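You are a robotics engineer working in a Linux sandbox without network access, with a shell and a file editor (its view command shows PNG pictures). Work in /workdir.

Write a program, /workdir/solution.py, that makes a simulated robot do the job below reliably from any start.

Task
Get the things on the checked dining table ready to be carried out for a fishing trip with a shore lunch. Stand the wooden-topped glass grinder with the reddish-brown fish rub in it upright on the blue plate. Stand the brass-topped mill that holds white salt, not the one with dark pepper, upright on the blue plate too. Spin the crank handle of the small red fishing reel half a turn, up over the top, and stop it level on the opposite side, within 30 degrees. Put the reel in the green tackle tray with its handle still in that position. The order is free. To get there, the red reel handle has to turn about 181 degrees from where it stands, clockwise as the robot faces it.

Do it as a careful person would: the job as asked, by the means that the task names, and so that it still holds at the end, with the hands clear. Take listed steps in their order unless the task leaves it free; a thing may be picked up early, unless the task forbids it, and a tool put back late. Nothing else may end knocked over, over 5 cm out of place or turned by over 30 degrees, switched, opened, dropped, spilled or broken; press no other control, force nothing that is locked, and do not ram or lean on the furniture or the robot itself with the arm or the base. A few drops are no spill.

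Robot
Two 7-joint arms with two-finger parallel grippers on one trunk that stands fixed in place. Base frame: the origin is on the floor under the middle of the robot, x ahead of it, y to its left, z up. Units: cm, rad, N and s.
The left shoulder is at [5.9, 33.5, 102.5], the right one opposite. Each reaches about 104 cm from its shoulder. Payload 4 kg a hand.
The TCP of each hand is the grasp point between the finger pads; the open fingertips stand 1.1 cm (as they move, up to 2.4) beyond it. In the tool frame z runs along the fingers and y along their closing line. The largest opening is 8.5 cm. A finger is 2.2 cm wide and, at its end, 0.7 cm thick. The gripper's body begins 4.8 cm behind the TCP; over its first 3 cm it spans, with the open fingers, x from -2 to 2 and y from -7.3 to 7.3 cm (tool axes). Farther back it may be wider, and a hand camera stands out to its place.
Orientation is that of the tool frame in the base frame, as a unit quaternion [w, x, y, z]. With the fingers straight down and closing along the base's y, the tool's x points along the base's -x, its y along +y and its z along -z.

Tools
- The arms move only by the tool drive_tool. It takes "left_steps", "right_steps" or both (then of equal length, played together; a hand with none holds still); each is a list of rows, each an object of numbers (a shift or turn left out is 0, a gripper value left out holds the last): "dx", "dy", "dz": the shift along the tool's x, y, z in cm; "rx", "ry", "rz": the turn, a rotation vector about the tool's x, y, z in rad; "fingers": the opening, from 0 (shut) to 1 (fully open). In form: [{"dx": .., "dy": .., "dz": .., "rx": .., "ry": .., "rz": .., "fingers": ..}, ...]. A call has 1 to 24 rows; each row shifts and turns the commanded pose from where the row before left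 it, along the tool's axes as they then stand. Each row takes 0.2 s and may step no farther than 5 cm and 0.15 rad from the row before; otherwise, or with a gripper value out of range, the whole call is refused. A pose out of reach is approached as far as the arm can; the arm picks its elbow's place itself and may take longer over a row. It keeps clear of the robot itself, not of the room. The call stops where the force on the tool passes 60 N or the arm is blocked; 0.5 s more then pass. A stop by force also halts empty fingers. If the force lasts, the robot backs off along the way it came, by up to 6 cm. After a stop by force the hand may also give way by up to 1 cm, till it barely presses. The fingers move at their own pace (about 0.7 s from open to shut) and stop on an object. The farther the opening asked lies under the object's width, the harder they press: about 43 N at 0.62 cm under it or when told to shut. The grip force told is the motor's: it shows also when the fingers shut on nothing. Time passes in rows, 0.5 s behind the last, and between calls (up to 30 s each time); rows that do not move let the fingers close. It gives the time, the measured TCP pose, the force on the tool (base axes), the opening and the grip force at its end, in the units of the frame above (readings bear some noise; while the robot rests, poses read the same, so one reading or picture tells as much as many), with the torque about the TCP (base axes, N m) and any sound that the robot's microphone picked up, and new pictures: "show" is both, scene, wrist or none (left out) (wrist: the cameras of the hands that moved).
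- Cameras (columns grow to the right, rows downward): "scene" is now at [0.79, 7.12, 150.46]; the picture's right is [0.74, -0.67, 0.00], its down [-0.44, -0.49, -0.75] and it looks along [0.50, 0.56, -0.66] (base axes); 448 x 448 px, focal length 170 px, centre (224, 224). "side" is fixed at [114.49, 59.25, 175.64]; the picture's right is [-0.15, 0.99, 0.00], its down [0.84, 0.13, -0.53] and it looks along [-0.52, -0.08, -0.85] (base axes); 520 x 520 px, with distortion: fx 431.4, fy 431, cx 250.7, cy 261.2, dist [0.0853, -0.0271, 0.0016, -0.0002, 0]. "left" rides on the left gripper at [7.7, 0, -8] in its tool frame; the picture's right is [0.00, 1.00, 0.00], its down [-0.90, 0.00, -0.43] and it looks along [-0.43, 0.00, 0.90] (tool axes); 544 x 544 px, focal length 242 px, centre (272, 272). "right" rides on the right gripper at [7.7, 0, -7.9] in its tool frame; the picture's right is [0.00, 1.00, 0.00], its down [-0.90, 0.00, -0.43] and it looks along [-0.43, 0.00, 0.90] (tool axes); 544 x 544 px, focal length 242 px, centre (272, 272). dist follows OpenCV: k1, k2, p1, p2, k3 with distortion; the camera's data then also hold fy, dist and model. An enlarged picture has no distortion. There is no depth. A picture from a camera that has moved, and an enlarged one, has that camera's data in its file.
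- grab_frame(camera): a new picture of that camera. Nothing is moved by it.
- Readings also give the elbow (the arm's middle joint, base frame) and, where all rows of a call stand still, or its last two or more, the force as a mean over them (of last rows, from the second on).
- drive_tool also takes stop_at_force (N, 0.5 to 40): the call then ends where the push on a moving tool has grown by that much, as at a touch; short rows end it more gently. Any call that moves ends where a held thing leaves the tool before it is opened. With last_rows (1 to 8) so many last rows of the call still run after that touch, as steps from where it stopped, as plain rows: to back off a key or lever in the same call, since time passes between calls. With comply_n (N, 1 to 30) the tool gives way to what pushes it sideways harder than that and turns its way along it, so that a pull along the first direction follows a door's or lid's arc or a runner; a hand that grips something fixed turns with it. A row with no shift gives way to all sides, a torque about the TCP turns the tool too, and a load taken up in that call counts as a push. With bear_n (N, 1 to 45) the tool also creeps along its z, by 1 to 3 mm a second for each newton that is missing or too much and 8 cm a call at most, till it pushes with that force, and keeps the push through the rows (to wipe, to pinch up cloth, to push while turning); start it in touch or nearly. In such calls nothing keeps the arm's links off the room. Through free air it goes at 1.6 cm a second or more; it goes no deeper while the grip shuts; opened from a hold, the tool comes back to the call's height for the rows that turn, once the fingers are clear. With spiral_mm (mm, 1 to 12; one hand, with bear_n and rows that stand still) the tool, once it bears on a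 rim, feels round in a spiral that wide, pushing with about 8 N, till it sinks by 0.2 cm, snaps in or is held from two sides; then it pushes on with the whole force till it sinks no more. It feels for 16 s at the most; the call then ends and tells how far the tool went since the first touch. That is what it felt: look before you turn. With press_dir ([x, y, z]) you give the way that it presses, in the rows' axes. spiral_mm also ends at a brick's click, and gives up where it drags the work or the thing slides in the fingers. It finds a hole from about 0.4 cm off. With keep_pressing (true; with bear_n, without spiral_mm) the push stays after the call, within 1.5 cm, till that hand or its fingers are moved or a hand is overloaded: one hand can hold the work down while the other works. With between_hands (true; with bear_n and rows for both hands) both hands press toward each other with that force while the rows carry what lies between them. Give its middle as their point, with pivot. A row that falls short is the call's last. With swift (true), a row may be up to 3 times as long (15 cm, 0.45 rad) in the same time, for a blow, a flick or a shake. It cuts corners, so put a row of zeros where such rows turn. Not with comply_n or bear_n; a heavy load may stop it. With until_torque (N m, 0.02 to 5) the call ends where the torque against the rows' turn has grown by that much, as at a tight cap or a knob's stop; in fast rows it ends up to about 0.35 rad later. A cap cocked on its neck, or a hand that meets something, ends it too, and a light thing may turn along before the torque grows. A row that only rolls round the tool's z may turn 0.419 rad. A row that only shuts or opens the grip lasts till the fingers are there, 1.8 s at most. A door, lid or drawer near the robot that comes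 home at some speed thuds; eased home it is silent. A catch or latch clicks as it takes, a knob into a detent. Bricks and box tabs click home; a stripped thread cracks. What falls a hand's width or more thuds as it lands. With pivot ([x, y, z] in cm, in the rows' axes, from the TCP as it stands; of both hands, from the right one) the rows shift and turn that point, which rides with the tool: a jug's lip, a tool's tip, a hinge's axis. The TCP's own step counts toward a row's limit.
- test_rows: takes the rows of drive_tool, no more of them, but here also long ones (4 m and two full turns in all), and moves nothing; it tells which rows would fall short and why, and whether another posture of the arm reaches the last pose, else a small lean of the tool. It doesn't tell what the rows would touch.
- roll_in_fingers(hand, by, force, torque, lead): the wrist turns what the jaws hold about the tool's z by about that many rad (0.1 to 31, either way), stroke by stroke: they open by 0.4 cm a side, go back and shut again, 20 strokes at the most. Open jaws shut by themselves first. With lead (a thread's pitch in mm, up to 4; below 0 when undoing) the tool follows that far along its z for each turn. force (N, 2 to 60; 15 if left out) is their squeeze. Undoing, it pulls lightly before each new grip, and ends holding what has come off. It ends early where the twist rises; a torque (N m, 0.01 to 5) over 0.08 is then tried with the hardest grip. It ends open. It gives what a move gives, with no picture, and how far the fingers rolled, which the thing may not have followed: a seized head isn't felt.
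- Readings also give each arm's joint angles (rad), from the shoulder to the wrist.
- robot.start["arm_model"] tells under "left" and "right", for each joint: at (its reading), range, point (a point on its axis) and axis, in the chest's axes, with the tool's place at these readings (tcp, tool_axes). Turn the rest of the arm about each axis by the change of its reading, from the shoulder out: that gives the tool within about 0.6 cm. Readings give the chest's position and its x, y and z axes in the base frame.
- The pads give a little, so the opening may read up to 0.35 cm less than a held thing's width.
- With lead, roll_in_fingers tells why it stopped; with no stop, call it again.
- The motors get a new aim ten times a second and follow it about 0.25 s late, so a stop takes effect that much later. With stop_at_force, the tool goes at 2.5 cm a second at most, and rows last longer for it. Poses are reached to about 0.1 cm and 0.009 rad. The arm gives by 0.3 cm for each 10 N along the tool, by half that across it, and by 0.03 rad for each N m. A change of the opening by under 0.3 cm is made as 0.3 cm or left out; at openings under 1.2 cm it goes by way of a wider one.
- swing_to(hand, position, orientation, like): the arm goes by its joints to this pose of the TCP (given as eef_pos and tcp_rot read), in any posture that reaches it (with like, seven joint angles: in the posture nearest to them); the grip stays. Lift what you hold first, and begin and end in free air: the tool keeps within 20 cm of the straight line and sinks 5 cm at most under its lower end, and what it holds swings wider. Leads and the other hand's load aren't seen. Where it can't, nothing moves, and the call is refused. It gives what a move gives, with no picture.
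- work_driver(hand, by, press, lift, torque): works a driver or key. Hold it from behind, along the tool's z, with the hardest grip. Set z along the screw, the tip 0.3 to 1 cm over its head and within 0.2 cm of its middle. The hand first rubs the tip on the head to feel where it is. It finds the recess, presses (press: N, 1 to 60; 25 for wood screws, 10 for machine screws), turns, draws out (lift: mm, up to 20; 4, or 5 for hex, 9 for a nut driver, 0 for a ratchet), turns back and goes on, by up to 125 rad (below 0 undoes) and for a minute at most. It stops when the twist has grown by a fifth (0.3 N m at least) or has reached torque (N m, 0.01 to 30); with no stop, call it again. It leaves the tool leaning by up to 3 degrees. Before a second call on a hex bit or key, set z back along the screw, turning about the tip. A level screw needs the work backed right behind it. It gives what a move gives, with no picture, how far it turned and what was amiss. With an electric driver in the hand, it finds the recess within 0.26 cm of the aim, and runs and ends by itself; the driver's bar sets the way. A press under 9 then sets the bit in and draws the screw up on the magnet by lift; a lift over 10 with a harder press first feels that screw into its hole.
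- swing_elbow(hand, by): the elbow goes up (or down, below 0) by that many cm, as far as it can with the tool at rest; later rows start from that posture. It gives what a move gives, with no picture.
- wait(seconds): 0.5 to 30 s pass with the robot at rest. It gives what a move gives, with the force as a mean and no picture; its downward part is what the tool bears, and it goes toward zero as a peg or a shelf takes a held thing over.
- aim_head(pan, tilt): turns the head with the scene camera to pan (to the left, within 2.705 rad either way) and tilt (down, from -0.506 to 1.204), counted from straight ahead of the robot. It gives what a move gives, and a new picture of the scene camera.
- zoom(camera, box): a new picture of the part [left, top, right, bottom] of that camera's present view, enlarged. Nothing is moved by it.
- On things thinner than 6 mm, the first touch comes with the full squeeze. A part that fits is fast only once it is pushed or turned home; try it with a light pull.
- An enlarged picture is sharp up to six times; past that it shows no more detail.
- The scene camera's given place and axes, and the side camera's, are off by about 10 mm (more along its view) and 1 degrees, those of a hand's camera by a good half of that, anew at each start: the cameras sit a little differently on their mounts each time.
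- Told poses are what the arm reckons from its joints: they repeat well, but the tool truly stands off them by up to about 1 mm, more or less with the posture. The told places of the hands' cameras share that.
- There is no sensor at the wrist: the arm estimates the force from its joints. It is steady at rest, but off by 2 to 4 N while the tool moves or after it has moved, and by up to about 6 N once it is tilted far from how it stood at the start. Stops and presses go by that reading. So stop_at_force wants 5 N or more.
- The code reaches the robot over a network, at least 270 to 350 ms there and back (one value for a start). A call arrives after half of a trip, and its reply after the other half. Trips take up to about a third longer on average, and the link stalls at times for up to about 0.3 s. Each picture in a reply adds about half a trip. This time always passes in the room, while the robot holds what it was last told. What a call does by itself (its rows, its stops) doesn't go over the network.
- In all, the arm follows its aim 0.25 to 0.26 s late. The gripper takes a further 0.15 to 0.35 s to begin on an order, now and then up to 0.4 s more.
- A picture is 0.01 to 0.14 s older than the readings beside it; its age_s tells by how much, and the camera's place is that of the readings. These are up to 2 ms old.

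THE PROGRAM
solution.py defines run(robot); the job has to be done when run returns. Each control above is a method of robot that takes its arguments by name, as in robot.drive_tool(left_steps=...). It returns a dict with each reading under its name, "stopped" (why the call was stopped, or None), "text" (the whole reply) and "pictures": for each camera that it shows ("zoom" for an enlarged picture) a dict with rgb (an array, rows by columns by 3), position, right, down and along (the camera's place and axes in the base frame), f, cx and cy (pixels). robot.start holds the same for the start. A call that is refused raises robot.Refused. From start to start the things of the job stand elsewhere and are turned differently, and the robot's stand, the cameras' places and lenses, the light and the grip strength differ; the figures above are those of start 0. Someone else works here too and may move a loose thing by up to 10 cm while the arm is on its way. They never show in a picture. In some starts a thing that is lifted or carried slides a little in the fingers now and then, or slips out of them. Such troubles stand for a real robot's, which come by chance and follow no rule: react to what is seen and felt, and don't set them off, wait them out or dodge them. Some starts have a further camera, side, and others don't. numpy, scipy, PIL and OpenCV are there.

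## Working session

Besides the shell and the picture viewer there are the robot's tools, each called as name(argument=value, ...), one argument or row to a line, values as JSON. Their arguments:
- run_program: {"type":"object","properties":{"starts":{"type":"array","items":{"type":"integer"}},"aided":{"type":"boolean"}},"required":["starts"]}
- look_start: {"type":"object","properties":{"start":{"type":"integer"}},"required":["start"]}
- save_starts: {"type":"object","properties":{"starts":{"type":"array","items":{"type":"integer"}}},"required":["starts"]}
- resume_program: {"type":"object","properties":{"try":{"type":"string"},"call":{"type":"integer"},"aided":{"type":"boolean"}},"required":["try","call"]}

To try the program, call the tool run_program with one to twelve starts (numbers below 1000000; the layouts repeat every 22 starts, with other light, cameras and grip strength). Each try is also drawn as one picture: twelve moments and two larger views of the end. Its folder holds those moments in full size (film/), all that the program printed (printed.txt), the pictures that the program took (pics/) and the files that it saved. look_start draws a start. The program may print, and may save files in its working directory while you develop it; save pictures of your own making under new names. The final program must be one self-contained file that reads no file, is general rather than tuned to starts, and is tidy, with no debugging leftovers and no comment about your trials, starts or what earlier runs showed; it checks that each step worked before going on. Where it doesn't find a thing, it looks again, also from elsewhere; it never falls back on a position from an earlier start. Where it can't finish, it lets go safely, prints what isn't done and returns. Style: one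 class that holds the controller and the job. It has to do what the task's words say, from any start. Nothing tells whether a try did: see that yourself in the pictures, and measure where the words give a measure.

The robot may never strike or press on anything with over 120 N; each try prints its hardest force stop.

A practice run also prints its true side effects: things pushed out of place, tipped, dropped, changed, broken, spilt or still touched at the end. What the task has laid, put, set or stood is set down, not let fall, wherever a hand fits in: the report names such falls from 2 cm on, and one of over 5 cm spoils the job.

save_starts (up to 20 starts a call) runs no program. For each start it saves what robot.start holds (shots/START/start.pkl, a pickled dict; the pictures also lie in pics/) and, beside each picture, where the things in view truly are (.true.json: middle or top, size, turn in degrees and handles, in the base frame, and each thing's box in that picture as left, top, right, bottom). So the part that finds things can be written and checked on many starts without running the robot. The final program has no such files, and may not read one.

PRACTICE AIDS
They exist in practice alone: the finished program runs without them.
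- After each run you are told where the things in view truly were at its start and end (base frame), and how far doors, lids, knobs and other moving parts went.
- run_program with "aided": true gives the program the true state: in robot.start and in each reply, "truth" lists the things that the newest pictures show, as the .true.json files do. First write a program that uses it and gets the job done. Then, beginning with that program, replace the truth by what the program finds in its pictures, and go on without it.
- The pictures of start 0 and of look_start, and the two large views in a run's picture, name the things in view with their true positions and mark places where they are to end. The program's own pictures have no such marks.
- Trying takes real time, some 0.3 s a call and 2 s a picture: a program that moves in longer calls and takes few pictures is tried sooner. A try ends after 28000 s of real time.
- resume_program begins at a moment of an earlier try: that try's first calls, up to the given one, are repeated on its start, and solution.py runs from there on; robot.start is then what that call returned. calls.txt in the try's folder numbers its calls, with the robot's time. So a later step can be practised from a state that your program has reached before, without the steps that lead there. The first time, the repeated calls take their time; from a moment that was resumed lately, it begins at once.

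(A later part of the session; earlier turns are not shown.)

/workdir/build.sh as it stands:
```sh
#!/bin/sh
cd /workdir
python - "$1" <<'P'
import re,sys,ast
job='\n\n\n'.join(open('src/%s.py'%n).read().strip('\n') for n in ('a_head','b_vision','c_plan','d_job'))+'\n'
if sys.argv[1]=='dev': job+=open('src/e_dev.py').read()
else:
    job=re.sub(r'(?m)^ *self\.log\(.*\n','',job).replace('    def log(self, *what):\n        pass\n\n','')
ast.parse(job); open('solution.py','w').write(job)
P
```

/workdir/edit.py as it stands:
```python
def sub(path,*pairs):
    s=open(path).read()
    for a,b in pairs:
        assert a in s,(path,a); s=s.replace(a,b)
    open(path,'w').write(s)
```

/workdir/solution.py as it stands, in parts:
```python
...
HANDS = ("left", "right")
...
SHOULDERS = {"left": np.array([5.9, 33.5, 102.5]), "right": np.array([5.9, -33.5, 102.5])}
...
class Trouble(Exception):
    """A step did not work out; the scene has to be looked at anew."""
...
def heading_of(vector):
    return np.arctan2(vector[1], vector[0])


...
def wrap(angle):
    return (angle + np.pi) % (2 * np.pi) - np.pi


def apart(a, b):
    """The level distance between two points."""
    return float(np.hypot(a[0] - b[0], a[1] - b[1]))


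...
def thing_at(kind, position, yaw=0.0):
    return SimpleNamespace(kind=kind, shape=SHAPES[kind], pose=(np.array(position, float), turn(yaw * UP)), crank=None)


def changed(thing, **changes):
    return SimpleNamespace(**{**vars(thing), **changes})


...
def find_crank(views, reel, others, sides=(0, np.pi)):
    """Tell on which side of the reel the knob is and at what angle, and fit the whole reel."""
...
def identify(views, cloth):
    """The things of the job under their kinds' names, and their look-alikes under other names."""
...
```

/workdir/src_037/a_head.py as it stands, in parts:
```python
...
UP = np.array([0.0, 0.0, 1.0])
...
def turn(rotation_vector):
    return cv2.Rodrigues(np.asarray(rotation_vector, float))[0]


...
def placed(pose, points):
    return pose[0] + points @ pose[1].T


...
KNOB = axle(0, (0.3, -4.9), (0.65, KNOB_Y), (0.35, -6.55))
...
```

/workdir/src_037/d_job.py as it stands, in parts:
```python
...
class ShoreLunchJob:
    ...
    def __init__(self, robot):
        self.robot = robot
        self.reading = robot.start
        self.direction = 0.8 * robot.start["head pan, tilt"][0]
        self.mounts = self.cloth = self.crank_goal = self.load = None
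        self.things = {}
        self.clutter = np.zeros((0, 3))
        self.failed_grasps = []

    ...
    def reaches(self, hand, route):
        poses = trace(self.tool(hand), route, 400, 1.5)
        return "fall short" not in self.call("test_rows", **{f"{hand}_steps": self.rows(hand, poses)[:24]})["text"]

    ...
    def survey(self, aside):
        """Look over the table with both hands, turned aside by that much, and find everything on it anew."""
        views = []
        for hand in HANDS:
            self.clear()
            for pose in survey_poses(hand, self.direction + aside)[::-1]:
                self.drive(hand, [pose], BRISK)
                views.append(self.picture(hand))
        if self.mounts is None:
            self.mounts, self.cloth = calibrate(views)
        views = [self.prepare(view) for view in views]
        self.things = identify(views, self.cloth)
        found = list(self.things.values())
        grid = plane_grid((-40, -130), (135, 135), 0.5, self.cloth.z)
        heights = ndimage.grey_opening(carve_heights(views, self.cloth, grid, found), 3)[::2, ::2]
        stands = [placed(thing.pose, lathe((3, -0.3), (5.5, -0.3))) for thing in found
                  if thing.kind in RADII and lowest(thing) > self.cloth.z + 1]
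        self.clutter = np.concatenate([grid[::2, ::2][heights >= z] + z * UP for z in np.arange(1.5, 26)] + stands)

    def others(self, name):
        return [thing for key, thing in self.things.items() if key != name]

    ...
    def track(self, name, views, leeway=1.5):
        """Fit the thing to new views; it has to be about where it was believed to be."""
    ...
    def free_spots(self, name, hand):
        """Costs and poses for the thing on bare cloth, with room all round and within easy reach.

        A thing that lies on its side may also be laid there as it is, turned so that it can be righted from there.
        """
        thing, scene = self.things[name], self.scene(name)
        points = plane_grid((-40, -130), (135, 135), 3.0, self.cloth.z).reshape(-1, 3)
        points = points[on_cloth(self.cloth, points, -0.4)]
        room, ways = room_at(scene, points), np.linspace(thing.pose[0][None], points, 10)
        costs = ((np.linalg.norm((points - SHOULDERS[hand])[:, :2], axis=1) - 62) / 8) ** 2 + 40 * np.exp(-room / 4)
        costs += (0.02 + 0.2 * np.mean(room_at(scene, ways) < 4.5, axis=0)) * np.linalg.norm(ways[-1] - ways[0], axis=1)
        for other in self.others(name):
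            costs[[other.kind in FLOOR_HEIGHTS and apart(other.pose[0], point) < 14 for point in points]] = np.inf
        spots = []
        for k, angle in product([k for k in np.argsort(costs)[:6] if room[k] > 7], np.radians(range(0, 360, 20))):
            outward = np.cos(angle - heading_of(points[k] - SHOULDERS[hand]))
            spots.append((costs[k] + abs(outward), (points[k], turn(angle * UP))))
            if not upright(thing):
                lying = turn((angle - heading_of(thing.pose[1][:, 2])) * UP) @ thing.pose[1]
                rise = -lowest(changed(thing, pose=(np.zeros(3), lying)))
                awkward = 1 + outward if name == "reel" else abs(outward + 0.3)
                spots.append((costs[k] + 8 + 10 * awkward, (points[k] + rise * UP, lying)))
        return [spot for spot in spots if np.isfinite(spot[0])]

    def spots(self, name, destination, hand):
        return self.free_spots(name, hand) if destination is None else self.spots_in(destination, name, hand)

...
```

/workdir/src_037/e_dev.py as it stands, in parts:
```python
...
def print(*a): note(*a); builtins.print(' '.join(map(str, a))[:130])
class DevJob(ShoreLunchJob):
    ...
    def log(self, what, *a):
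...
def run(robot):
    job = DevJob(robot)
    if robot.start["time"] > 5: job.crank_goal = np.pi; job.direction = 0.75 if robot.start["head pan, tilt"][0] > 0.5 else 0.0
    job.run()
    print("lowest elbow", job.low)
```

```bash
cd /workdir; cat edit.py; grep -n "crank_goal\|self.log" src/d_job.py; grep -n "def stroke_plans" -A16 src/c_plan.py; grep -n "def plan_cranking" -A56 src/d_job.py
```

```text
def sub(path,*pairs):
    s=open(path).read()
    for a,b in pairs:
        assert a in s,(path,a); s=s.replace(a,b)
    open(path,'w').write(s)
10:        self.mounts = self.cloth = self.crank_goal = self.load = None
131:        self.log("track", name, before, thing, views)
245:        self.log("load", load.name, before, fit, [view])
264:        self.log("container", name, before, fit, [view], unmoved)
324:        self.log("down", name, touched, self.tool(hand)[0][2] - put[0][2])
334:        self.log("plan", name, destination, plan)
346:        plans = [plan for hand in HANDS for plan in stroke_plans(scene, hand, reel, self.crank_goal)]
349:                     for crank, lean in product(np.linspace(reel.crank, self.crank_goal, 3), plan.leans)]
359:        self.log("crank plan", plan)
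377:            self.log("crank", "reel", reel)
381:            remaining = self.crank_goal - reel.crank
391:            self.log("knob", self.gap(hand), self.reading[f"{hand}_grip_force"])
395:            self.log("stroke", stroke, self.reading[f"{hand}_force"])
428:        return self.stands("reel") and abs(self.things["reel"].crank - self.crank_goal) < leeway
490:                if self.crank_goal is None and "reel" in self.things:
491:                    self.crank_goal = np.pi if np.cos(self.things["reel"].crank) > 0 else 0.0
492:                self.log("survey")
120:def stroke_plans(scene, hand, reel, goal, pitches=np.radians((15, 0, 30, 42, 54))):
121-    """Ranges of lean in which the hand can work the crank all the way to the goal, best first."""
122-    leans, cranks = np.radians(np.arange(-66, 67, 6)), np.linspace(reel.crank, goal, 4)
123-    plans = []
124-    for pitch, side in product(pitches, (1, -1)):
125-        poses = [knob_grasp(reel, crank, lean, pitch, side) for lean, crank in product(leans, cranks)]
126-        costs = visit_costs(scene, hand, poses, KNOB_OPENING, KNOB_HOVER).reshape(len(leans), -1).max(axis=1)
127-        for steps in (10, 8, 6):
128-            for k in range(len(leans) - steps):
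129-                cost = costs[k:k + steps + 1].max() + 0.3 * (10 - steps)
130-                cost += 2 * (pitch - 0.2) ** 2 + abs(leans[k + steps // 2])
131-                plans.append(SimpleNamespace(cost=cost, hand=hand, pitch=pitch, side=side, leans=leans[[k, k + steps]]))
132-    return sorted((plan for plan in plans if np.isfinite(plan.cost)), key=lambda plan: plan.cost)
133-
134-
135-def load_spheres(thing, grip):
136-    """The held thing's surface, as spheres of no size in the tool frame."""
344:    def plan_cranking(self):
345-        reel, scene = self.things["reel"], self.scene("reel")
346-        plans = [plan for hand in HANDS for plan in stroke_plans(scene, hand, reel, self.crank_goal)]
347-        for plan in sorted(plans, key=lambda option: option.cost)[:25]:
348-            poses = [knob_grasp(reel, crank, lean, plan.pitch, plan.side)
349-                     for crank, lean in product(np.linspace(reel.crank, self.crank_goal, 3), plan.leans)]
350-            self.clear(plan.hand)
351-            way_in = travel_route(scene, plan.hand, self.tool(plan.hand), backed(poses[1], KNOB_HOVER))
352-            if plan.cost < 8 and self.reaches(plan.hand, way_in + poses):
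353-                return plan
354-        return None
355-
356-    def turn_crank(self):
357-        """Pinch the knob and roll the hand round the crank's axis, stroke by stroke; False if there is no room."""
358-        plan = self.plan_cranking()
359-        self.log("crank plan", plan)
360-        if plan is None:
361-            return False
362-        hand, (first, last) = plan.hand, plan.leans
363-
364-        def at(lean, crank=None):
365-            reel = self.things["reel"]
366-            return knob_grasp(reel, reel.crank if crank is None else crank, lean, plan.pitch, plan.side)
367-
368-        way_in = travel_route(self.scene("reel"), hand, self.tool(hand), backed(at(last), HOVER))
369-        self.move(hand, way_in, opening=KNOB_OPENING)
370-        self.track("reel", [self.look(hand)])
371-        self.move(hand, [backed(at(last), KNOB_HOVER)], CAREFUL)
372-        for _ in range(10):
373-            views = [self.look(hand)]
374-            self.move(hand, [backed(at(lean), KNOB_HOVER) for lean in np.linspace(last, first, 5)[1:]])
375-            views.append(self.look(hand))
376-            reel = find_crank(views, self.track("reel", views), self.others("reel"), sides=(0,))
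377-            self.log("crank", "reel", reel)
378-            if reel.knob_quality < 0.15:
379-                raise Trouble("the knob isn't to be seen")
380-            self.things["reel"] = reel
381-            remaining = self.crank_goal - reel.crank
382-            if abs(remaining) < 0.17:
383-                most_upright = at(np.clip(0, first, last))
384-                self.move(hand, [backed(most_upright, KNOB_HOVER), backed(most_upright, HOVER)], CAREFUL)
385-                return True
386-            stroke = remaining / max(np.ceil(abs(remaining) / (last - first) - 0.15), 1)
387-            start = (first + last - stroke) / 2
388-            self.move(hand, [backed(at(start), KNOB_HOVER), backed(at(start), 2.5)], CAREFUL)
389-            self.move(hand, [at(start)], CAREFUL, stop_at_force=10)
390-            self.set_fingers(hand, KNOB_WIDTH - 0.45)
391-            self.log("knob", self.gap(hand), self.reading[f"{hand}_grip_force"])
392-            if self.gap(hand) > KNOB_WIDTH + 0.5:
393-                raise Trouble("the fingers closed on more than the knob")
394-            self.move(hand, [at(start + part, reel.crank + part) for part in np.linspace(0, stroke, 13)[1:]], CAREFUL)
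395-            self.log("stroke", stroke, self.reading[f"{hand}_force"])
396-            self.set_fingers(hand, KNOB_OPENING)
397-            self.things["reel"] = changed(reel, crank=reel.crank + stroke)
398-            self.move(hand, [backed(self.tool(hand), KNOB_HOVER)], CAREFUL)
399-        raise Trouble("the crank doesn't follow")
400-
```

```bash
cd /workdir; python - <<'E'
from edit import sub
sub('src/c_plan.py',
('''def stroke_plans(scene, hand, reel, goal, pitches=np.radians((15, 0, 30, 42, 54))):
    """Ranges of lean in which the hand can work the crank all the way to the goal, best first."""
    leans, cranks = np.radians(np.arange(-66, 67, 6)), np.linspace(reel.crank, goal, 4)
    plans = []
    for pitch, side in product(pitches, (1, -1)):''',
'''def stroke_plans(scene, hand, reel, goal):
    """Ranges of lean in which the hand can work the crank to the goal, in six strokes at the most."""
    leans, cranks = np.radians(np.arange(-66, 67, 6)), np.linspace(reel.crank, goal, 4)
    lengths = [steps for steps in (10, 8, 6, 4, 2) if 6 * (leans[steps] - leans[0]) > abs(goal - reel.crank)]
    plans = []
    for pitch, side in product(np.radians((15, 0, 30, 42, 54)), (1, -1)):'''),
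('''        for steps in (10, 8, 6):
''','''        for steps in lengths:
'''),
('''                plans.append(SimpleNamespace(cost=cost, hand=hand, pitch=pitch, side=side, leans=leans[[k, k + steps]]))
    return sorted((plan for plan in plans if np.isfinite(plan.cost)), key=lambda plan: plan.cost)
''','''                plans.append(SimpleNamespace(cost=cost, hand=hand, pitch=pitch, side=side, leans=leans[[k, k + steps]]))
    return [plan for plan in plans if plan.cost < 8]
'''))
sub('src/d_job.py',
('''        self.things = {}
''','''        self.crank_side = 0.0
        self.things = {}
'''),
('''        self.things = identify(views, self.cloth)
''','''        self.things = identify(views, self.cloth)
        if "reel" in self.things:
            self.note_reel(self.things["reel"])
'''),
('''    def plan_cranking(self):
        reel, scene = self.things["reel"], self.scene("reel")
        plans = [plan for hand in HANDS for plan in stroke_plans(scene, hand, reel, self.crank_goal)]
''','''    def note_reel(self, reel):
        """Keep the reel as seen; a crank that hangs down has come there from the side where the hand left it."""
        middle = np.pi / 2 + 0.4 * self.crank_side
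        self.things["reel"] = changed(reel, crank=middle + wrap(reel.crank - middle))

    def plan_cranking(self, goal):
        reel, scene = self.things["reel"], self.scene("reel")
        plans = [plan for hand in HANDS for plan in stroke_plans(scene, hand, reel, goal)]
'''),
('''product(np.linspace(reel.crank, self.crank_goal, 3), plan.leans)]''','''product(np.linspace(reel.crank, goal, 3), plan.leans)]'''),
('''            if plan.cost < 8 and self.reaches(plan.hand, way_in + poses):''','''            if self.reaches(plan.hand, way_in + poses):'''),
('''        """Pinch the knob and roll the hand round the crank's axis, stroke by stroke; False if there is no room."""
        plan = self.plan_cranking()
''','''        """Pinch the knob and roll the hand round the crank's axis, stroke by stroke; False if there is no room.

        A crank that hangs low leaves little room over the table, so it is only raised at first.
        """
        angle = self.things["reel"].crank
        goal = np.clip(self.crank_goal, angle - 1.2, angle + 1.2) if np.sin(angle) < -0.5 else self.crank_goal
        plan = self.plan_cranking(goal)
'''),
('''            reel = find_crank(views, self.track("reel", views), self.others("reel"), sides=(0,))
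            self.log("crank", "reel", reel)
            if reel.knob_quality < 0.15:
                raise Trouble("the knob isn't to be seen")
            self.things["reel"] = reel
            remaining = self.crank_goal - reel.crank
''','''            self.note_reel(find_crank(views, self.track("reel", views), self.others("reel"), sides=(0,)))
            reel = self.things["reel"]
            self.log("crank", "reel", reel)
            if reel.knob_quality < 0.15:
                raise Trouble("the knob isn't to be seen")
            self.crank_side, remaining = np.sign(reel.crank - np.pi / 2), goal - reel.crank
'''),
('''                    self.crank_goal = np.pi if np.cos(self.things["reel"].crank) > 0 else 0.0
''','''                    self.crank_side = np.sign(self.things["reel"].crank - np.pi / 2)
                    self.crank_goal = 0.0 if self.crank_side > 0 else np.pi
'''))
sub('src/e_dev.py',('job.crank_goal = np.pi; ','job.crank_goal = np.pi; job.crank_side = -1; '))
E
./build.sh dev; cat > dbg12.py <<'E'
import numpy as np
from solution import *
scene=SimpleNamespace(table_z=76.0, known=cKDTree(np.zeros((1,3))), clutter=cKDTree(np.zeros((1,3))))
for pos in ((65,-7),(66,-30),(60,-10),(72,-20)):
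 print(pos, 'dist', round(apart(pos,SHOULDERS['right'])))
 h0=heading_of(np.r_[pos,0]-SHOULDERS['right'])
 for rel in (-90,-70,-110,90,70,110):
  row=[]
  for crank in (-95,-88,-75,-60,-45,-29,0,209,225,240,255,272):
    a=np.radians(crank); goal=np.clip(np.pi,a-1.2,a+1.2) if np.sin(a)<-0.5 else np.pi
    reel=changed(thing_at('reel',(*pos,76),h0+np.radians(rel)),crank=a)
    p=[q for h in HANDS for q in stroke_plans(scene,h,reel,goal)]
    p.sort(key=lambda q:q.cost)
    row.append('%d:%s'%(crank,'%.1f/%d'%(p[0].cost,round(np.degrees(np.ptp(p[0].leans)))) if p else 'NONE'))
  print('  ',rel,' '.join(row))
E
python dbg12.py
```

```text
(65, -7) dist 65
   -90 -95:2.1/36 -88:2.1/36 -75:1.9/48 -60:1.2/60 -45:0.5/60 -29:0.2/60 0:0.0/60 209:0.2/60 225:0.5/60 240:1.2/60 255:1.9/48 272:
   -70 -95:2.2/36 -88:2.2/36 -75:2.0/36 -60:1.5/48 -45:0.8/60 -29:0.2/60 0:0.1/60 209:0.3/60 225:0.8/60 240:1.7/48 255:2.1/36 272:
   -110 -95:2.2/36 -88:2.2/36 -75:2.1/36 -60:1.7/48 -45:0.8/60 -29:0.3/60 0:0.1/60 209:0.2/60 225:0.8/60 240:1.5/48 255:2.0/36 272
   90 -95:NONE -88:NONE -75:5.0/12 -60:4.3/12 -45:3.7/24 -29:3.0/36 0:2.5/36 209:2.2/48 225:3.4/24 240:4.1/12 255:4.4/12 272:NONE
   70 -95:4.3/12 -88:4.3/12 -75:3.9/24 -60:3.7/24 -45:3.1/36 -29:2.7/48 0:2.5/48 209:2.6/48 225:3.5/36 240:4.0/24 255:4.4/12 272:4
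   110 -95:4.4/12 -88:4.4/12 -75:4.4/12 -60:4.0/24 -45:3.5/36 -29:2.6/48 0:2.1/48 209:2.3/60 225:3.1/36 240:3.7/24 255:3.9/24 272:
(66, -30) dist 60
   -90 -95:2.1/36 -88:2.1/36 -75:1.9/48 -60:1.2/60 -45:0.5/60 -29:0.2/60 0:0.0/60 209:0.2/60 225:0.5/60 240:1.2/60 255:1.9/48 272:
   -70 -95:2.2/36 -88:2.2/36 -75:1.9/48 -60:1.2/60 -45:0.6/60 -29:0.2/60 0:0.1/60 209:0.3/60 225:0.6/60 240:1.2/60 255:1.9/48 272:
   -110 -95:2.2/36 -88:2.2/36 -75:1.9/48 -60:1.2/60 -45:0.6/60 -29:0.3/60 0:0.1/60 209:0.2/60 225:0.6/60 240:1.2/60 255:1.9/48 272
   90 -95:2.7/36 -88:2.7/36 -75:2.6/36 -60:2.1/48 -45:1.6/60 -29:1.3/60 0:1.3/60 209:1.3/60 225:1.6/60 240:2.1/48 255:2.6/36 272:2
   70 -95:2.9/24 -88:2.9/24 -75:2.8/36 -60:2.5/36 -45:1.8/60 -29:1.3/60 0:1.1/60 209:1.3/60 225:2.0/48 240:2.6/36 255:2.9/36 272:3
   110 -95:2.9/24 -88:3.0/24 -75:2.9/36 -60:2.6/36 -45:2.1/48 -29:1.3/60 0:1.1/60 209:1.1/60 225:1.8/60 240:2.5/36 255:2.8/36 272:
(60, -10) dist 59
   -90 -95:2.1/36 -88:2.1/36 -75:1.9/48 -60:1.2/60 -45:0.5/60 -29:0.2/60 0:0.0/60 209:0.2/60 225:0.5/60 240:1.2/60 255:1.9/48 272:
   -70 -95:2.2/36 -88:2.2/36 -75:1.9/48 -60:1.2/60 -45:0.6/60 -29:0.2/60 0:0.1/60 209:0.3/60 225:0.6/60 240:1.2/60 255:1.9/48 272:
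   -110 -95:2.2/36 -88:2.2/36 -75:1.9/48 -60:1.2/60 -45:0.6/60 -29:0.3/60 0:0.1/60 209:0.2/60 225:0.6/60 240:1.2/60 255:1.9/48 272
   90 -95:2.4/36 -88:2.4/36 -75:2.3/48 -60:1.8/60 -45:1.2/60 -29:0.9/60 0:0.9/60 209:0.9/60 225:1.2/60 240:1.8/60 255:2.3/48 272:2
   70 -95:2.9/24 -88:2.9/24 -75:2.6/36 -60:2.2/48 -45:1.4/60 -29:1.2/60 0:0.9/60 209:1.2/60 225:2.0/48 240:2.5/36 255:2.6/36 272:2
   110 -95:2.9/24 -88:2.9/24 -75:2.6/36 -60:2.5/36 -45:2.0/48 -29:1.2/60 0:0.9/60 209:1.0/60 225:1.4/60 240:2.2/48 255:2.6/36 272:
(72, -20) dist 67
   -90 -95:2.1/36 -88:2.1/36 -75:1.9/48 -60:1.2/60 -45:0.5/60 -29:0.2/60 0:0.0/60 209:0.2/60 225:0.5/60 240:1.2/60 255:1.9/48 272:
   -70 -95:2.5/24 -88:2.5/24 -75:2.3/36 -60:1.8/48 -45:0.8/60 -29:0.2/60 0:0.1/60 209:0.3/60 225:0.8/60 240:1.8/48 255:2.5/36 272:
   -110 -95:2.5/36 -88:2.5/24 -75:2.5/36 -60:1.8/48 -45:0.8/60 -29:0.3/60 0:0.1/60 209:0.2/60 225:0.8/60 240:1.8/48 255:2.3/36 272
   90 -95:NONE -88:NONE -75:NONE -60:NONE -45:NONE -29:NONE 0:NONE 209:6.0/12 225:NONE 240:NONE 255:NONE 272:NONE
   70 -95:NONE -88:NONE -75:5.3/12 -60:5.0/12 -45:4.5/24 -29:4.0/36 0:3.5/48 209:3.9/36 225:4.5/24 240:5.2/12 255:NONE 272:NONE
   110 -95:NONE -88:NONE -75:NONE -60:5.2/12 -45:4.5/24 -29:3.9/36 0:3.5/48 209:3.4/48 225:4.3/24 240:5.0/12 255:5.3/12 272:NONE
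```

```bash
cd /workdir; python - <<'E'
from edit import sub
sub('src/d_job.py',
('''            spots.append((costs[k] + abs(outward), (points[k], turn(angle * UP))))
''','''            standing = points[k], turn(angle * UP)
            knob_too_far = max(apart(placed(standing, KNOB)[0], SHOULDERS[hand]) - 64.5, 0) * (name == "reel")
            spots.append((costs[k] + abs(outward) + knob_too_far, standing))
'''))
E
./build.sh dev; python -c "import solution"
```

```text
(no output)
```

resume_program(
  try="runs/037_start119",
  call=151,
  aided=true,
)

```text
start 119: the program ran to its end; ended at 660 s after 226 calls; force stops 0; side effects: none; picture: runs/038_start119/film.png
truly, at the start (base frame, cm): spice grinder middle [71.9, 14.3, 81.8], turned 2.0 degrees; enamel plate middle [69.5, 49.9, 77.1], turned -164.0 degrees; brass salt mill middle [91.8, 31.3, 82.7], turned -8.0 degrees; red reel handle middle [89.3, -14.3, 80.0], turned to 88.9 degrees (shut 0.0, open 360.0); casting reel middle [85.4, -16.6, 79.3], turned 132.0 degrees; sorting tray middle [84.5, -35.6, 77.5], turned -20.0 degrees
truly, at the end (base frame, cm): spice grinder middle [73.1, 51.1, 82.3], turned 41.0 degrees; enamel plate middle [69.5, 49.9, 77.1], turned -164.0 degrees; brass salt mill middle [66.4, 50.0, 81.2], turned -30.0 degrees; red reel handle middle [86.6, -34.3, 80.3], turned to 278.2 degrees (shut 0.0, open 360.0); casting reel middle [82.1, -34.7, 79.7], turned 84.0 degrees; sorting tray middle [84.5, -35.6, 77.5], turned -20.0 degrees; crankbait lure middle [88.0, -56.0, 77.1], turned -18.0 degrees; crankbait lure middle [87.9, -62.8, 77.1], turned -22.0 degrees
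truly, parts that move: red reel handle turns from 0 (shut) to 360 (open) degrees: 88.9 at the start, 34.6 to 278.2 on the way, 278.2 at the end
All is done.
lowest elbow (107.0, 151, 'left', [46.12, 45.1, 107.0])
```

```bash
cd /workdir; cut -c1-170 runs/038_start119/log.txt | grep -v "track\| knob \|stroke"
```

```text
#32 308s survey clutter 5146
      tray [ 84.4 -35.5  76. ] q 0.92 yaw -200 ERR [-0.07  0.09 -0.02]
      plate [69.4 50.  76. ] q 0.57 ERR [-0.12  0.13 -0.02]
      mill [66.4 50.  76.5] q 0.82 ERR [-0.01  0.04 -0.02]
      reel [ 70.5 -10.4  76. ] q 0.72 yaw -240 crank -52 kq 0.50 ERR [ 0.03  0.06 -0.02] true -54
      grinder [73.  51.1 76.5] q 0.77 ERR [-0.11 -0.03 -0.02]
#33 308s crank plan left cost 5.6 pitch 0 side -1 [24. 36.]
#39 351s crank [ 70.6 -10.4  76. ] q 0.74 yaw -239 crank -52 kq 0.58 ERR [ 0.07  0.06 -0.02] true -54
#48 366s crank [ 70.6 -10.5  76. ] q 0.74 yaw -239 crank -39 kq 0.61 ERR [ 0.04  0.03 -0.02] true -43
#57 380s crank [ 70.7 -10.4  76. ] q 0.74 yaw -239 crank -30 kq 0.62 ERR [ 0.02  0.06 -0.02] true -35
#66 395s crank [ 70.8 -10.6  76. ] q 0.74 yaw -239 crank -19 kq 0.63 ERR [ 0.06  0.01 -0.02] true -24
#75 410s crank [ 70.7 -10.6  76. ] q 0.75 yaw -241 crank -5 kq 0.68 ERR [ 0.02  0.01 -0.02] true -13
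#84 424s crank [ 70.8 -10.6  76. ] q 0.76 yaw -241 crank 4 kq 0.69 ERR [ 0.06 -0.03 -0.02] true -3
#93 439s crank [ 70.9 -10.6  76. ] q 0.75 yaw -241 crank 21 kq 0.65 ERR [ 0.07  0.05 -0.02] true 9
#95 442s crank plan left cost 3.7 pitch 0 side -1 [30. 66.]
#101 451s crank [ 70.9 -10.6  76. ] q 0.70 yaw -241 crank 18 kq 0.60 ERR [ 0.07  0.05 -0.02] true 9
#110 466s crank [ 70.9 -10.7  76. ] q 0.68 yaw -242 crank 46 kq 0.63 ERR [ 0.07 -0.06 -0.02] true 38
#119 482s crank [ 70.9 -10.7  76. ] q 0.64 yaw -240 crank 71 kq 0.60 ERR [-0.03 -0.1  -0.02] true 68
#128 498s crank [ 70.9 -10.6  76. ] q 0.67 yaw -238 crank 95 kq 0.55 ERR [ 0.07  0.05 -0.02] true 98
#137 515s crank [ 70.9 -10.5  76. ] q 0.76 yaw -236 crank 119 kq 0.59 ERR [ 0.07  0.09 -0.02] true 126
#146 531s crank [ 70.8 -10.6  76. ] q 0.76 yaw -235 crank 149 kq 0.65 ERR [ 0.03  0.11 -0.02] true 157
#155 547s crank [ 70.8 -10.5  76. ] q 0.68 yaw -236 crank 178 kq 0.55 ERR [ 0.13  0.22 -0.02] true 186
#160 560s plan reel tray right cost 1.4 w 4.6 [ 70.7 -10.6  80.5] tilt 17 head 34 -> [ 81.9 -34.6  80.9] tilt 17 head -18
#191 605s down reel None -0.02
#226 660s survey clutter 5226
      tray [ 84.5 -35.5  76. ] q 0.90 yaw -200 ERR [-0.    0.13 -0.02]
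      plate [69.3 50.  76. ] q 0.56 ERR [-0.17  0.15 -0.02]
      mill [66.4 50.  76.5] q 0.81 ERR [-0.01  0.04 -0.02]
      reel [ 82.1 -34.5  76.4] q 0.42 yaw 84 crank 189 kq 0.60 ERR [-0.04  0.16 -0.02] true 189
      grinder [73.  51.  76.5] q 0.76 ERR [-0.09 -0.07 -0.02]
All is done.
lowest elbow (107.0, 151, 'left', [46.12, 45.1, 107.0])
```

resume_program(
  try="runs/037_start119",
  call=575,
  aided=true,
)

```text
start 119: the program ran to its end; ended at 1521 s after 242 calls; force stops 0; side effects: none; picture: runs/039_start119/film.png
truly, at the start (base frame, cm): spice grinder middle [71.9, 14.3, 81.8], turned 2.0 degrees; enamel plate middle [69.5, 49.9, 77.1], turned -164.0 degrees; brass salt mill middle [91.8, 31.3, 82.7], turned -8.0 degrees; red reel handle middle [89.3, -14.3, 80.0], turned to 88.9 degrees (shut 0.0, open 360.0); casting reel middle [85.4, -16.6, 79.3], turned 132.0 degrees; sorting tray middle [84.5, -35.6, 77.5], turned -20.0 degrees
truly, at the end (base frame, cm): spice grinder middle [73.1, 51.1, 82.3], turned 41.0 degrees; enamel plate middle [69.5, 49.9, 77.1], turned -164.0 degrees; brass salt mill middle [66.4, 50.0, 81.2], turned -30.0 degrees; red reel handle middle [86.5, -34.4, 80.2], turned to 280.5 degrees (shut 0.0, open 360.0); casting reel middle [82.0, -34.7, 79.7], turned 83.0 degrees; sorting tray middle [84.5, -35.6, 77.5], turned -20.0 degrees; crankbait lure middle [88.0, -56.0, 77.1], turned -18.0 degrees; crankbait lure middle [87.9, -62.8, 77.1], turned -22.0 degrees
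truly, parts that move: red reel handle turns from 0 (shut) to 360 (open) degrees: 88.9 at the start, -1.6 to 298.8 on the way, 280.5 at the end
Looking anew, since the right hand didn't get there (stopped in row 9 (right hand): the held thing left the tool; the commanded po
All is done.
lowest elbow (112.81, 162, 'right', [34.7, -4.01, 112.81])
```

```bash
cd /workdir; cut -c1-170 runs/039_start119/log.txt | grep -v "track\| knob \|stroke\|   tray\|   plate\|   mill\|   grinder"
```

```text
#32 1095s survey clutter 5184
      reel [62.7 -7.8 76. ] q 0.71 yaw -231 crank -91 kq 0.64 ERR [ 0.02  0.06 -0.05] true -90
#33 1095s crank plan right cost 3.6 pitch 0 side -1 [-6. 18.]
#39 1136s crank [62.8 -7.8 76. ] q 0.65 yaw -231 crank -90 kq 0.65 ERR [ 0.06  0.06 -0.05] true -90
#48 1151s crank [62.8 -8.  76. ] q 0.67 yaw -231 crank -68 kq 0.70 ERR [ 0.06 -0.06 -0.05] true -69
#57 1166s crank [62.8 -7.9 76. ] q 0.69 yaw -231 crank -44 kq 0.73 ERR [ 0.03  0.02 -0.05] true -46
#66 1181s crank [62.9 -7.9 76. ] q 0.70 yaw -231 crank -20 kq 0.71 ERR [ 0.14  0.02 -0.05] true -25
#68 1184s crank plan right cost 2.0 pitch 0 side -1 [ 0. 60.]
#74 1193s crank [62.9 -8.  76. ] q 0.64 yaw -231 crank -25 kq 0.67 ERR [ 0.07 -0.06 -0.05] true -25
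#83 1209s crank [62.9 -8.  76. ] q 0.62 yaw -232 crank 28 kq 0.68 ERR [ 0.07  0.04 -0.05] true 25
#92 1225s crank [63.1 -8.1 76. ] q 0.67 yaw -230 crank 76 kq 0.66 ERR [ 0.03 -0.01 -0.05] true 73
#101 1240s crank [63.1 -8.1 76. ] q 0.68 yaw -227 crank 120 kq 0.63 ERR [ 0.03  0.09 -0.05] true 125
#110 1256s crank [63.2 -8.  76. ] q 0.64 yaw -228 crank 180 kq 0.66 ERR [-0.03  0.01 -0.05] true 182
#112 1259s plan reel tray right cost 1.4 w 4.6 [63.  -8.1 80.5] tilt 17 head 42 -> [ 81.9 -34.6  80.9] tilt 17 head -18
  #124 stopped: stopped in row 9 (right hand): the held thing left the tool; the commanded pose is now the measured one
Looking anew, since the right hand didn't get there (stopped in row 9 (right hand): the held thing left the tool; the commanded pose is now the measured one).
#158 1332s survey clutter 5161
      reel [ 67.8 -13.1  76. ] q 0.76 yaw -232 crank 206 kq 0.51 ERR [ 0.04  0.01 -0.05] true 210
#159 1332s crank plan right cost 2.5 pitch 0 side -1 [ 0. 60.]
#165 1373s crank [ 67.9 -12.9  76. ] q 0.63 yaw -232 crank 208 kq 0.58 ERR [ 0.08  0.19 -0.05] true 210
#174 1390s crank [ 67.9 -12.9  76. ] q 0.67 yaw -232 crank 175 kq 0.67 ERR [ 0.08  0.16 -0.05] true 184
#176 1393s plan reel tray right cost 1.4 w 4.6 [ 67.7 -13.1  80.5] tilt 17 head 38 -> [ 81.9 -34.6  80.9] tilt 17 head -18
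#189 1414s container tray [ 84.8 -36.   76. ] q 0.88 yaw -200 ERR [ 0.25 -0.44 -0.05] unmoved 0.88 moved 0.60
#203 1434s down reel None 0.51
#240 1490s survey clutter 4942
      reel [ 82.  -34.6  76.4] q 0.42 yaw 83 crank 190 kq 0.61 ERR [-0.04  0.08 -0.05] true 192
All is done.
lowest elbow (112.81, 162, 'right', [34.7, -4.01, 112.81])
```

```bash
cd /workdir; ./build.sh; awk 'length>120' solution.py | wc -l; grep -c "self.log\|truth\|pickle" solution.py; python -c "import solution"; cp -r src src_040
```

```text
0
0
```

run_program(
  starts=[124,125,126,127,128,129,130,131,132,133,134,141],
)

```text
start 124: the program ran to its end; ended at 693 s after 371 calls; force stops 0; side effects: none; picture: runs/040_start124/film.png
truly, at the start (base frame, cm): spice grinder middle [83.1, 12.2, 81.8], turned -86.0 degrees; enamel plate middle [63.9, 6.9, 77.1], turned -178.0 degrees; brass salt mill middle [98.8, 16.3, 82.7], turned -8.0 degrees; red reel handle middle [89.6, -15.7, 80.0], turned to 88.9 degrees (shut 0.0, open 360.0); casting reel middle [85.5, -13.9, 79.3], turned 77.0 degrees; sorting tray middle [72.0, -31.8, 77.5], turned 98.0 degrees
truly, at the end (base frame, cm): spice grinder middle [67.2, 9.3, 82.3], turned -86.0 degrees; enamel plate middle [63.9, 6.9, 77.1], turned -178.0 degrees; brass salt mill middle [61.1, 5.2, 81.2], turned 1.0 degrees; red reel handle middle [70.5, -33.5, 80.4], turned to 271.6 degrees (shut 0.0, open 360.0); casting reel middle [71.5, -29.1, 79.7], turned -24.0 degrees; sorting tray middle [72.0, -31.8, 77.5], turned 98.0 degrees; crankbait lure middle [88.0, -61.0, 77.1], turned -18.0 degrees; crankbait lure middle [87.9, -67.8, 77.1], turned -22.0 degrees
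truly, parts that move: red reel handle turns from 0 (shut) to 360 (open) degrees: 88.9 at the start, 55.1 to 271.6 on the way, 271.6 at the end
Looking anew, since the left hand didn't get there (stopped in row 8 (left hand): the held thing left the tool; the commanded pose is now the measured one).
Looking anew, since the reel isn't where it was expected.
All is done.

start 125: the program ran to its end; ended at 409 s after 237 calls; force stops 0; side effects: none; picture: runs/040_start125/film.png
truly, at the start (base frame, cm): spice grinder middle [77.9, 8.0, 81.8], turned -2.0 degrees; enamel plate middle [71.2, 29.8, 77.1], turned -89.0 degrees; brass salt mill middle [98.8, 14.1, 82.7], turned -8.0 degrees; red reel handle middle [85.8, -17.5, 80.0], turned to 88.9 degrees (shut 0.0, open 360.0); casting reel middle [81.5, -18.7, 79.3], turned 117.0 degrees; sorting tray middle [65.4, -45.5, 77.5], turned 87.0 degrees
truly, at the end (base frame, cm): spice grinder middle [75.1, 29.6, 82.3], turned -2.0 degrees; enamel plate middle [71.2, 29.8, 77.1], turned -89.0 degrees; brass salt mill middle [68.3, 30.8, 81.2], turned -20.0 degrees; red reel handle middle [65.6, -40.8, 80.4], turned to 273.2 degrees (shut 0.0, open 360.0); casting reel middle [65.4, -45.3, 79.8], turned 167.0 degrees; sorting tray middle [65.4, -45.5, 77.5], turned 87.0 degrees; crankbait lure middle [88.0, -61.0, 77.1], turned -18.0 degrees; crankbait lure middle [87.9, -67.8, 77.1], turned -22.0 degrees
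truly, parts that move: red reel handle turns from 0 (shut) to 360 (open) degrees: 88.9 at the start, 84.2 to 273.2 on the way, 273.2 at the end
All is done.

start 126: the program ran to its end; ended at 410 s after 238 calls; force stops 0; side effects: none; picture: runs/040_start126/film.png
truly, at the start (base frame, cm): spice grinder middle [90.9, 24.8, 81.8], turned 163.0 degrees; enamel plate middle [65.3, 22.2, 77.1], turned -4.0 degrees; brass salt mill middle [98.8, 13.2, 82.7], turned -8.0 degrees; red reel handle middle [67.9, -3.8, 80.0], turned to 88.9 degrees (shut 0.0, open 360.0); casting reel middle [64.1, -6.3, 79.3], turned 134.0 degrees; sorting tray middle [91.1, -50.6, 77.5], turned -174.0 degrees
truly, at the end (base frame, cm): spice grinder middle [69.2, 21.7, 82.3], turned 139.0 degrees; enamel plate middle [65.3, 22.2, 77.1], turned -4.0 degrees; brass salt mill middle [62.3, 22.1, 81.2], turned 27.0 degrees; red reel handle middle [90.1, -49.1, 80.3], turned to 278.0 degrees (shut 0.0, open 360.0); casting reel middle [86.2, -51.2, 79.7], turned 108.0 degrees; sorting tray middle [91.1, -50.6, 77.5], turned -174.0 degrees; crankbait lure middle [88.0, -66.0, 77.1], turned -18.0 degrees; crankbait lure middle [87.9, -72.8, 77.1], turned -22.0 degrees
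truly, parts that move: red reel handle turns from 0 (shut) to 360 (open) degrees: 88.9 at the start, 87.9 to 279.8 on the way, 278 at the end
All is done.

start 127: the program ran to its end; ended at 395 s after 223 calls; force stops 0; side effects: none; picture: runs/040_start127/film.png
truly, at the start (base frame, cm): spice grinder middle [80.8, 7.0, 81.8], turned 68.0 degrees; enamel plate middle [69.9, 31.9, 77.1], turned 110.0 degrees; brass salt mill middle [98.8, 29.6, 82.7], turned -8.0 degrees; red reel handle middle [68.2, -19.8, 80.0], turned to 88.9 degrees (shut 0.0, open 360.0); casting reel middle [71.6, -16.8, 79.3], turned -37.0 degrees; sorting tray middle [90.4, -34.9, 77.5], turned 52.0 degrees
truly, at the end (base frame, cm): spice grinder middle [73.8, 31.8, 82.3], turned 52.0 degrees; enamel plate middle [69.9, 31.9, 77.1], turned 110.0 degrees; brass salt mill middle [66.9, 32.8, 81.2], turned -29.0 degrees; red reel handle middle [89.3, -39.2, 80.4], turned to 268.0 degrees (shut 0.0, open 360.0); casting reel middle [90.4, -34.8, 79.7], turned -24.0 degrees; sorting tray middle [90.4, -34.9, 77.5], turned 51.0 degrees; crankbait lure middle [88.0, -71.0, 77.1], turned -18.0 degrees
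truly, parts that move: red reel handle turns from 0 (shut) to 360 (open) degrees: 88.9 at the start, 86.7 to 268 on the way, 268 at the end
All is done.

start 128: the program ran to its end; ended at 390 s after 220 calls; force stops 0; side effects: none; picture: runs/040_start128/film.png
truly, at the start (base frame, cm): spice grinder middle [77.0, 29.3, 81.8], turned 39.0 degrees; enamel plate middle [66.9, 52.8, 77.1], turned -171.0 degrees; brass salt mill middle [98.8, 33.0, 82.7], turned -8.0 degrees; red reel handle middle [64.6, -2.7, 80.0], turned to 88.9 degrees (shut 0.0, open 360.0); casting reel middle [60.1, -2.0, 79.3], turned 92.0 degrees; sorting tray middle [88.0, -41.9, 77.5], turned 120.0 degrees
truly, at the end (base frame, cm): spice grinder middle [70.7, 54.2, 82.3], turned 27.0 degrees; enamel plate middle [66.9, 52.8, 77.1], turned -171.0 degrees; brass salt mill middle [63.8, 52.8, 81.2], turned -8.0 degrees; red reel handle middle [90.7, -45.6, 80.3], turned to 274.6 degrees (shut 0.0, open 360.0); casting reel middle [88.2, -41.9, 79.7], turned 23.0 degrees; sorting tray middle [88.0, -41.9, 77.5], turned 120.0 degrees; crankbait lure middle [88.0, -61.0, 77.1], turned -18.0 degrees; crankbait lure middle [87.9, -67.8, 77.1], turned -22.0 degrees
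truly, parts that move: red reel handle turns from 0 (shut) to 360 (open) degrees: 88.9 at the start, 88.4 to 275 on the way, 274.6 at the end
All is done.

start 129: the program ran to its end; ended at 390 s after 219 calls; force stops 0; side effects: none; picture: runs/040_start129/film.png
truly, at the start (base frame, cm): spice grinder middle [80.4, -3.9, 81.8], turned -92.0 degrees; enamel plate middle [72.1, 32.3, 77.1], turned 115.0 degrees; brass salt mill middle [98.8, 21.9, 82.7], turned -8.0 degrees; red reel handle middle [62.9, -22.1, 80.0], turned to 88.9 degrees (shut 0.0, open 360.0); casting reel middle [61.8, -26.5, 79.3], turned 176.0 degrees; sorting tray middle [65.9, -51.6, 77.5], turned 121.0 degrees
truly, at the end (base frame, cm): spice grinder middle [75.8, 32.2, 82.3], turned -80.0 degrees; enamel plate middle [72.1, 32.3, 77.1], turned 115.0 degrees; brass salt mill middle [69.0, 32.3, 81.2], turned -8.0 degrees; red reel handle middle [62.4, -48.5, 80.3], turned to 275.1 degrees (shut 0.0, open 360.0); casting reel middle [65.8, -51.5, 79.8], turned -143.0 degrees; sorting tray middle [65.9, -51.6, 77.5], turned 121.0 degrees; crankbait lure middle [88.0, -61.0, 77.1], turned -18.0 degrees; crankbait lure middle [87.9, -67.8, 77.1], turned -22.0 degrees
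truly, parts that move: red reel handle turns from 0 (shut) to 360 (open) degrees: 88.9 at the start, 88.2 to 275.1 on the way, 275.1 at the end
All is done.

start 130: the program ran to its end; ended at 561 s after 281 calls; force stops 0; side effects: none; picture: runs/040_start130/film.png
truly, at the start (base frame, cm): spice grinder middle [90.5, 25.6, 81.8], turned 55.0 degrees; enamel plate middle [70.2, 3.7, 77.1], turned 169.0 degrees; brass salt mill middle [98.8, 13.3, 82.7], turned -8.0 degrees; red reel handle middle [82.0, -20.7, 80.0], turned to 88.9 degrees (shut 0.0, open 360.0); casting reel middle [77.6, -19.7, 79.3], turned 88.0 degrees; sorting tray middle [64.2, -52.6, 77.5], turned 123.0 degrees
truly, at the end (base frame, cm): spice grinder middle [73.8, 2.1, 82.3], turned 43.0 degrees; enamel plate middle [70.2, 3.7, 77.1], turned 169.0 degrees; brass salt mill middle [67.3, 5.2, 81.2], turned 16.0 degrees; red reel handle middle [66.9, -56.3, 80.3], turned to 278.4 degrees (shut 0.0, open 360.0); casting reel middle [64.3, -52.6, 79.8], turned 24.0 degrees; sorting tray middle [64.2, -52.6, 77.5], turned 123.0 degrees; crankbait lure middle [87.9, -67.8, 77.1], turned -22.0 degrees; crankbait lure middle [88.0, -61.0, 77.1], turned -18.0 degrees
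truly, parts that move: red reel handle turns from 0 (shut) to 360 (open) degrees: 88.9 at the start, 80.5 to 278.4 on the way, 278.4 at the end
Looking anew, since the reel isn't where it was expected.
All is done.

start 131: the program ran to its end; ended at 398 s after 216 calls; force stops 0; side effects: none; picture: runs/040_start131/film.png
truly, at the start (base frame, cm): spice grinder middle [77.1, 5.0, 81.8], turned -120.0 degrees; enamel plate middle [78.5, 33.1, 77.1], turned 16.0 degrees; brass salt mill middle [98.8, 26.1, 82.7], turned -8.0 degrees; red reel handle middle [66.0, -13.8, 80.0], turned to 88.9 degrees (shut 0.0, open 360.0); casting reel middle [64.4, -18.0, 79.3], turned 170.0 degrees; sorting tray middle [77.0, -30.9, 77.5], turned 0.0 degrees
truly, at the end (base frame, cm): spice grinder middle [82.3, 33.3, 82.3], turned -120.0 degrees; enamel plate middle [78.5, 33.1, 77.1], turned 16.0 degrees; brass salt mill middle [75.4, 33.2, 81.2], turned 2.0 degrees; red reel handle middle [78.9, -29.4, 80.3], turned to 274.3 degrees (shut 0.0, open 360.0); casting reel middle [74.5, -30.7, 79.7], turned 95.0 degrees; sorting tray middle [77.0, -30.9, 77.5], turned 0.0 degrees; crankbait lure middle [88.0, -56.0, 77.1], turned -18.0 degrees; crankbait lure middle [87.9, -62.8, 77.1], turned -22.0 degrees
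truly, parts that move: red reel handle turns from 0 (shut) to 360 (open) degrees: 88.9 at the start, 88.8 to 274.3 on the way, 274.3 at the end
All is done.

start 132: the program ran to its end; ended at 515 s after 257 calls; force stops 0; side effects: none; picture: runs/040_start132/film.png
truly, at the start (base frame, cm): spice grinder middle [55.0, 65.7, 81.8], turned 151.0 degrees; enamel plate middle [21.0, 89.9, 77.1], turned -137.0 degrees; brass salt mill middle [48.6, 91.2, 82.7], turned 37.0 degrees; red reel handle middle [56.3, 49.1, 80.0], turned to 88.9 degrees (shut 0.0, open 360.0); casting reel middle [59.0, 52.7, 79.3], turned -26.0 degrees; sorting tray middle [90.9, 32.9, 77.5], turned -32.0 degrees; pack of napkins middle [64.1, 77.7, 87.4], turned 42.0 degrees; pack of napkins middle [62.8, 79.0, 87.4], turned 42.0 degrees; candle glass middle [68.2, 66.1, 79.6], turned 45.0 degrees; napkin holder middle [62.2, 78.3, 84.5], turned 42.0 degrees; salt grinder middle [57.7, 85.4, 81.8], turned 65.0 degrees
truly, at the end (base frame, cm): spice grinder middle [22.3, 93.8, 82.3], turned 175.0 degrees; enamel plate middle [21.0, 89.9, 77.1], turned -137.0 degrees; brass salt mill middle [19.7, 87.1, 81.2], turned 59.0 degrees; red reel handle middle [88.7, 31.7, 80.4], turned to 268.5 degrees (shut 0.0, open 360.0); casting reel middle [89.8, 36.0, 79.7], turned -25.0 degrees; sorting tray middle [90.9, 32.9, 77.5], turned -32.0 degrees; brass pepper mill middle [54.3, 95.6, 82.7], turned 37.0 degrees; salt grinder middle [57.7, 85.4, 81.8], turned 65.0 degrees; pack of napkins middle [62.8, 79.0, 87.4], turned 42.0 degrees; mill stand middle [51.4, 93.4, 77.0], turned 37.0 degrees; pack of napkins middle [64.1, 77.7, 87.4], turned 42.0 degrees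; pepper grinder middle [61.5, 89.7, 81.8], turned 65.0 degrees; napkin holder middle [62.2, 78.3, 84.5], turned 42.0 degrees
truly, parts that move: red reel handle turns from 0 (shut) to 360 (open) degrees: 88.9 at the start, 88.9 to 268.5 on the way, 268.5 at the end
Looking anew, since the left hand didn't get there (out of reach).
All is done.

start 133: the program ran to its end; ended at 421 s after 257 calls; force stops 0; side effects: none; picture: runs/040_start133/film.png
truly, at the start (base frame, cm): spice grinder middle [81.4, 4.4, 81.8], turned 12.0 degrees; enamel plate middle [66.7, 39.9, 77.1], turned -143.0 degrees; brass salt mill middle [95.0, 26.3, 82.7], turned -8.0 degrees; red reel handle middle [90.4, -20.2, 80.0], turned to 88.9 degrees (shut 0.0, open 360.0); casting reel middle [92.1, -16.0, 79.3], turned -11.0 degrees; sorting tray middle [72.6, -29.7, 77.5], turned 5.0 degrees
truly, at the end (base frame, cm): spice grinder middle [70.5, 40.3, 82.3], turned 0.0 degrees; enamel plate middle [66.7, 39.9, 77.1], turned -143.0 degrees; brass salt mill middle [63.8, 38.8, 81.2], turned 29.0 degrees; red reel handle middle [68.3, -31.0, 80.4], turned to 268.6 degrees (shut 0.0, open 360.0); casting reel middle [72.6, -29.7, 79.7], turned -84.0 degrees; sorting tray middle [72.6, -29.7, 77.5], turned 5.0 degrees; crankbait lure middle [88.0, -61.0, 77.1], turned -18.0 degrees; crankbait lure middle [87.9, -67.8, 77.1], turned -22.0 degrees
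truly, parts that move: red reel handle turns from 0 (shut) to 360 (open) degrees: 88.9 at the start, 87.7 to 268.9 on the way, 268.6 at the end; fly box lid turns from 0 (shut) to 110 (open) degrees: -0 at the start, -0 to -0 on the way, -0 at the end
All is done.

start 134: the program ran to its end; ended at 389 s after 225 calls; force stops 0; side effects: none; picture: runs/040_start134/film.png
truly, at the start (base frame, cm): spice grinder middle [74.1, 14.5, 81.8], turned -21.0 degrees; enamel plate middle [81.1, 44.6, 77.1], turned 179.0 degrees; brass salt mill middle [98.8, 34.3, 82.7], turned -8.0 degrees; red reel handle middle [74.0, 3.0, 80.0], turned to 88.9 degrees (shut 0.0, open 360.0); casting reel middle [70.0, 0.9, 79.3], turned 128.0 degrees; sorting tray middle [73.5, -30.7, 77.5], turned -78.0 degrees
truly, at the end (base frame, cm): spice grinder middle [84.7, 45.4, 82.3], turned 3.0 degrees; enamel plate middle [81.1, 44.6, 77.1], turned 179.0 degrees; brass salt mill middle [77.9, 44.4, 81.2], turned -10.0 degrees; red reel handle middle [75.4, -28.8, 80.3], turned to 277.5 degrees (shut 0.0, open 360.0); casting reel middle [71.5, -31.0, 79.7], turned 108.0 degrees; sorting tray middle [73.5, -30.7, 77.5], turned -78.0 degrees; crankbait lure middle [88.0, -66.0, 77.1], turned -18.0 degrees; crankbait lure middle [87.9, -72.8, 77.1], turned -22.0 degrees
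truly, parts that move: red reel handle turns from 0 (shut) to 360 (open) degrees: 88.9 at the start, 88.1 to 277.5 on the way, 277.5 at the end
All is done.

start 141: the program ran to its end; ended at 710 s after 369 calls; force stops 0; side effects: none; picture: runs/040_start141/film.png
truly, at the start (base frame, cm): spice grinder middle [71.9, 14.3, 81.8], turned 2.0 degrees; enamel plate middle [69.5, 49.9, 77.1], turned -164.0 degrees; brass salt mill middle [91.8, 31.3, 82.7], turned -8.0 degrees; red reel handle middle [89.3, -14.3, 80.0], turned to 88.9 degrees (shut 0.0, open 360.0); casting reel middle [85.4, -16.6, 79.3], turned 132.0 degrees; sorting tray middle [84.5, -35.6, 77.5], turned -20.0 degrees
truly, at the end (base frame, cm): spice grinder middle [73.5, 51.0, 82.3], turned 41.0 degrees; enamel plate middle [69.5, 49.9, 77.1], turned -164.0 degrees; brass salt mill middle [66.3, 49.9, 81.2], turned 16.0 degrees; red reel handle middle [81.5, -32.0, 80.2], turned to 279.1 degrees (shut 0.0, open 360.0); casting reel middle [81.4, -36.5, 79.7], turned 167.0 degrees; sorting tray middle [84.5, -35.6, 77.5], turned -20.0 degrees; crankbait lure middle [88.0, -56.0, 77.1], turned -18.0 degrees; crankbait lure middle [87.9, -62.8, 77.1], turned -22.0 degrees
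truly, parts that move: red reel handle turns from 0 (shut) to 360 (open) degrees: 88.9 at the start, 88.3 to 312.9 on the way, 279.1 at the end
Looking anew, since the left hand didn't get there (out of reach).
Looking anew, since the right hand didn't get there (stopped in row 8 (right hand): the held thing left the tool; the commanded pose is now the measured one).
All is done.
```

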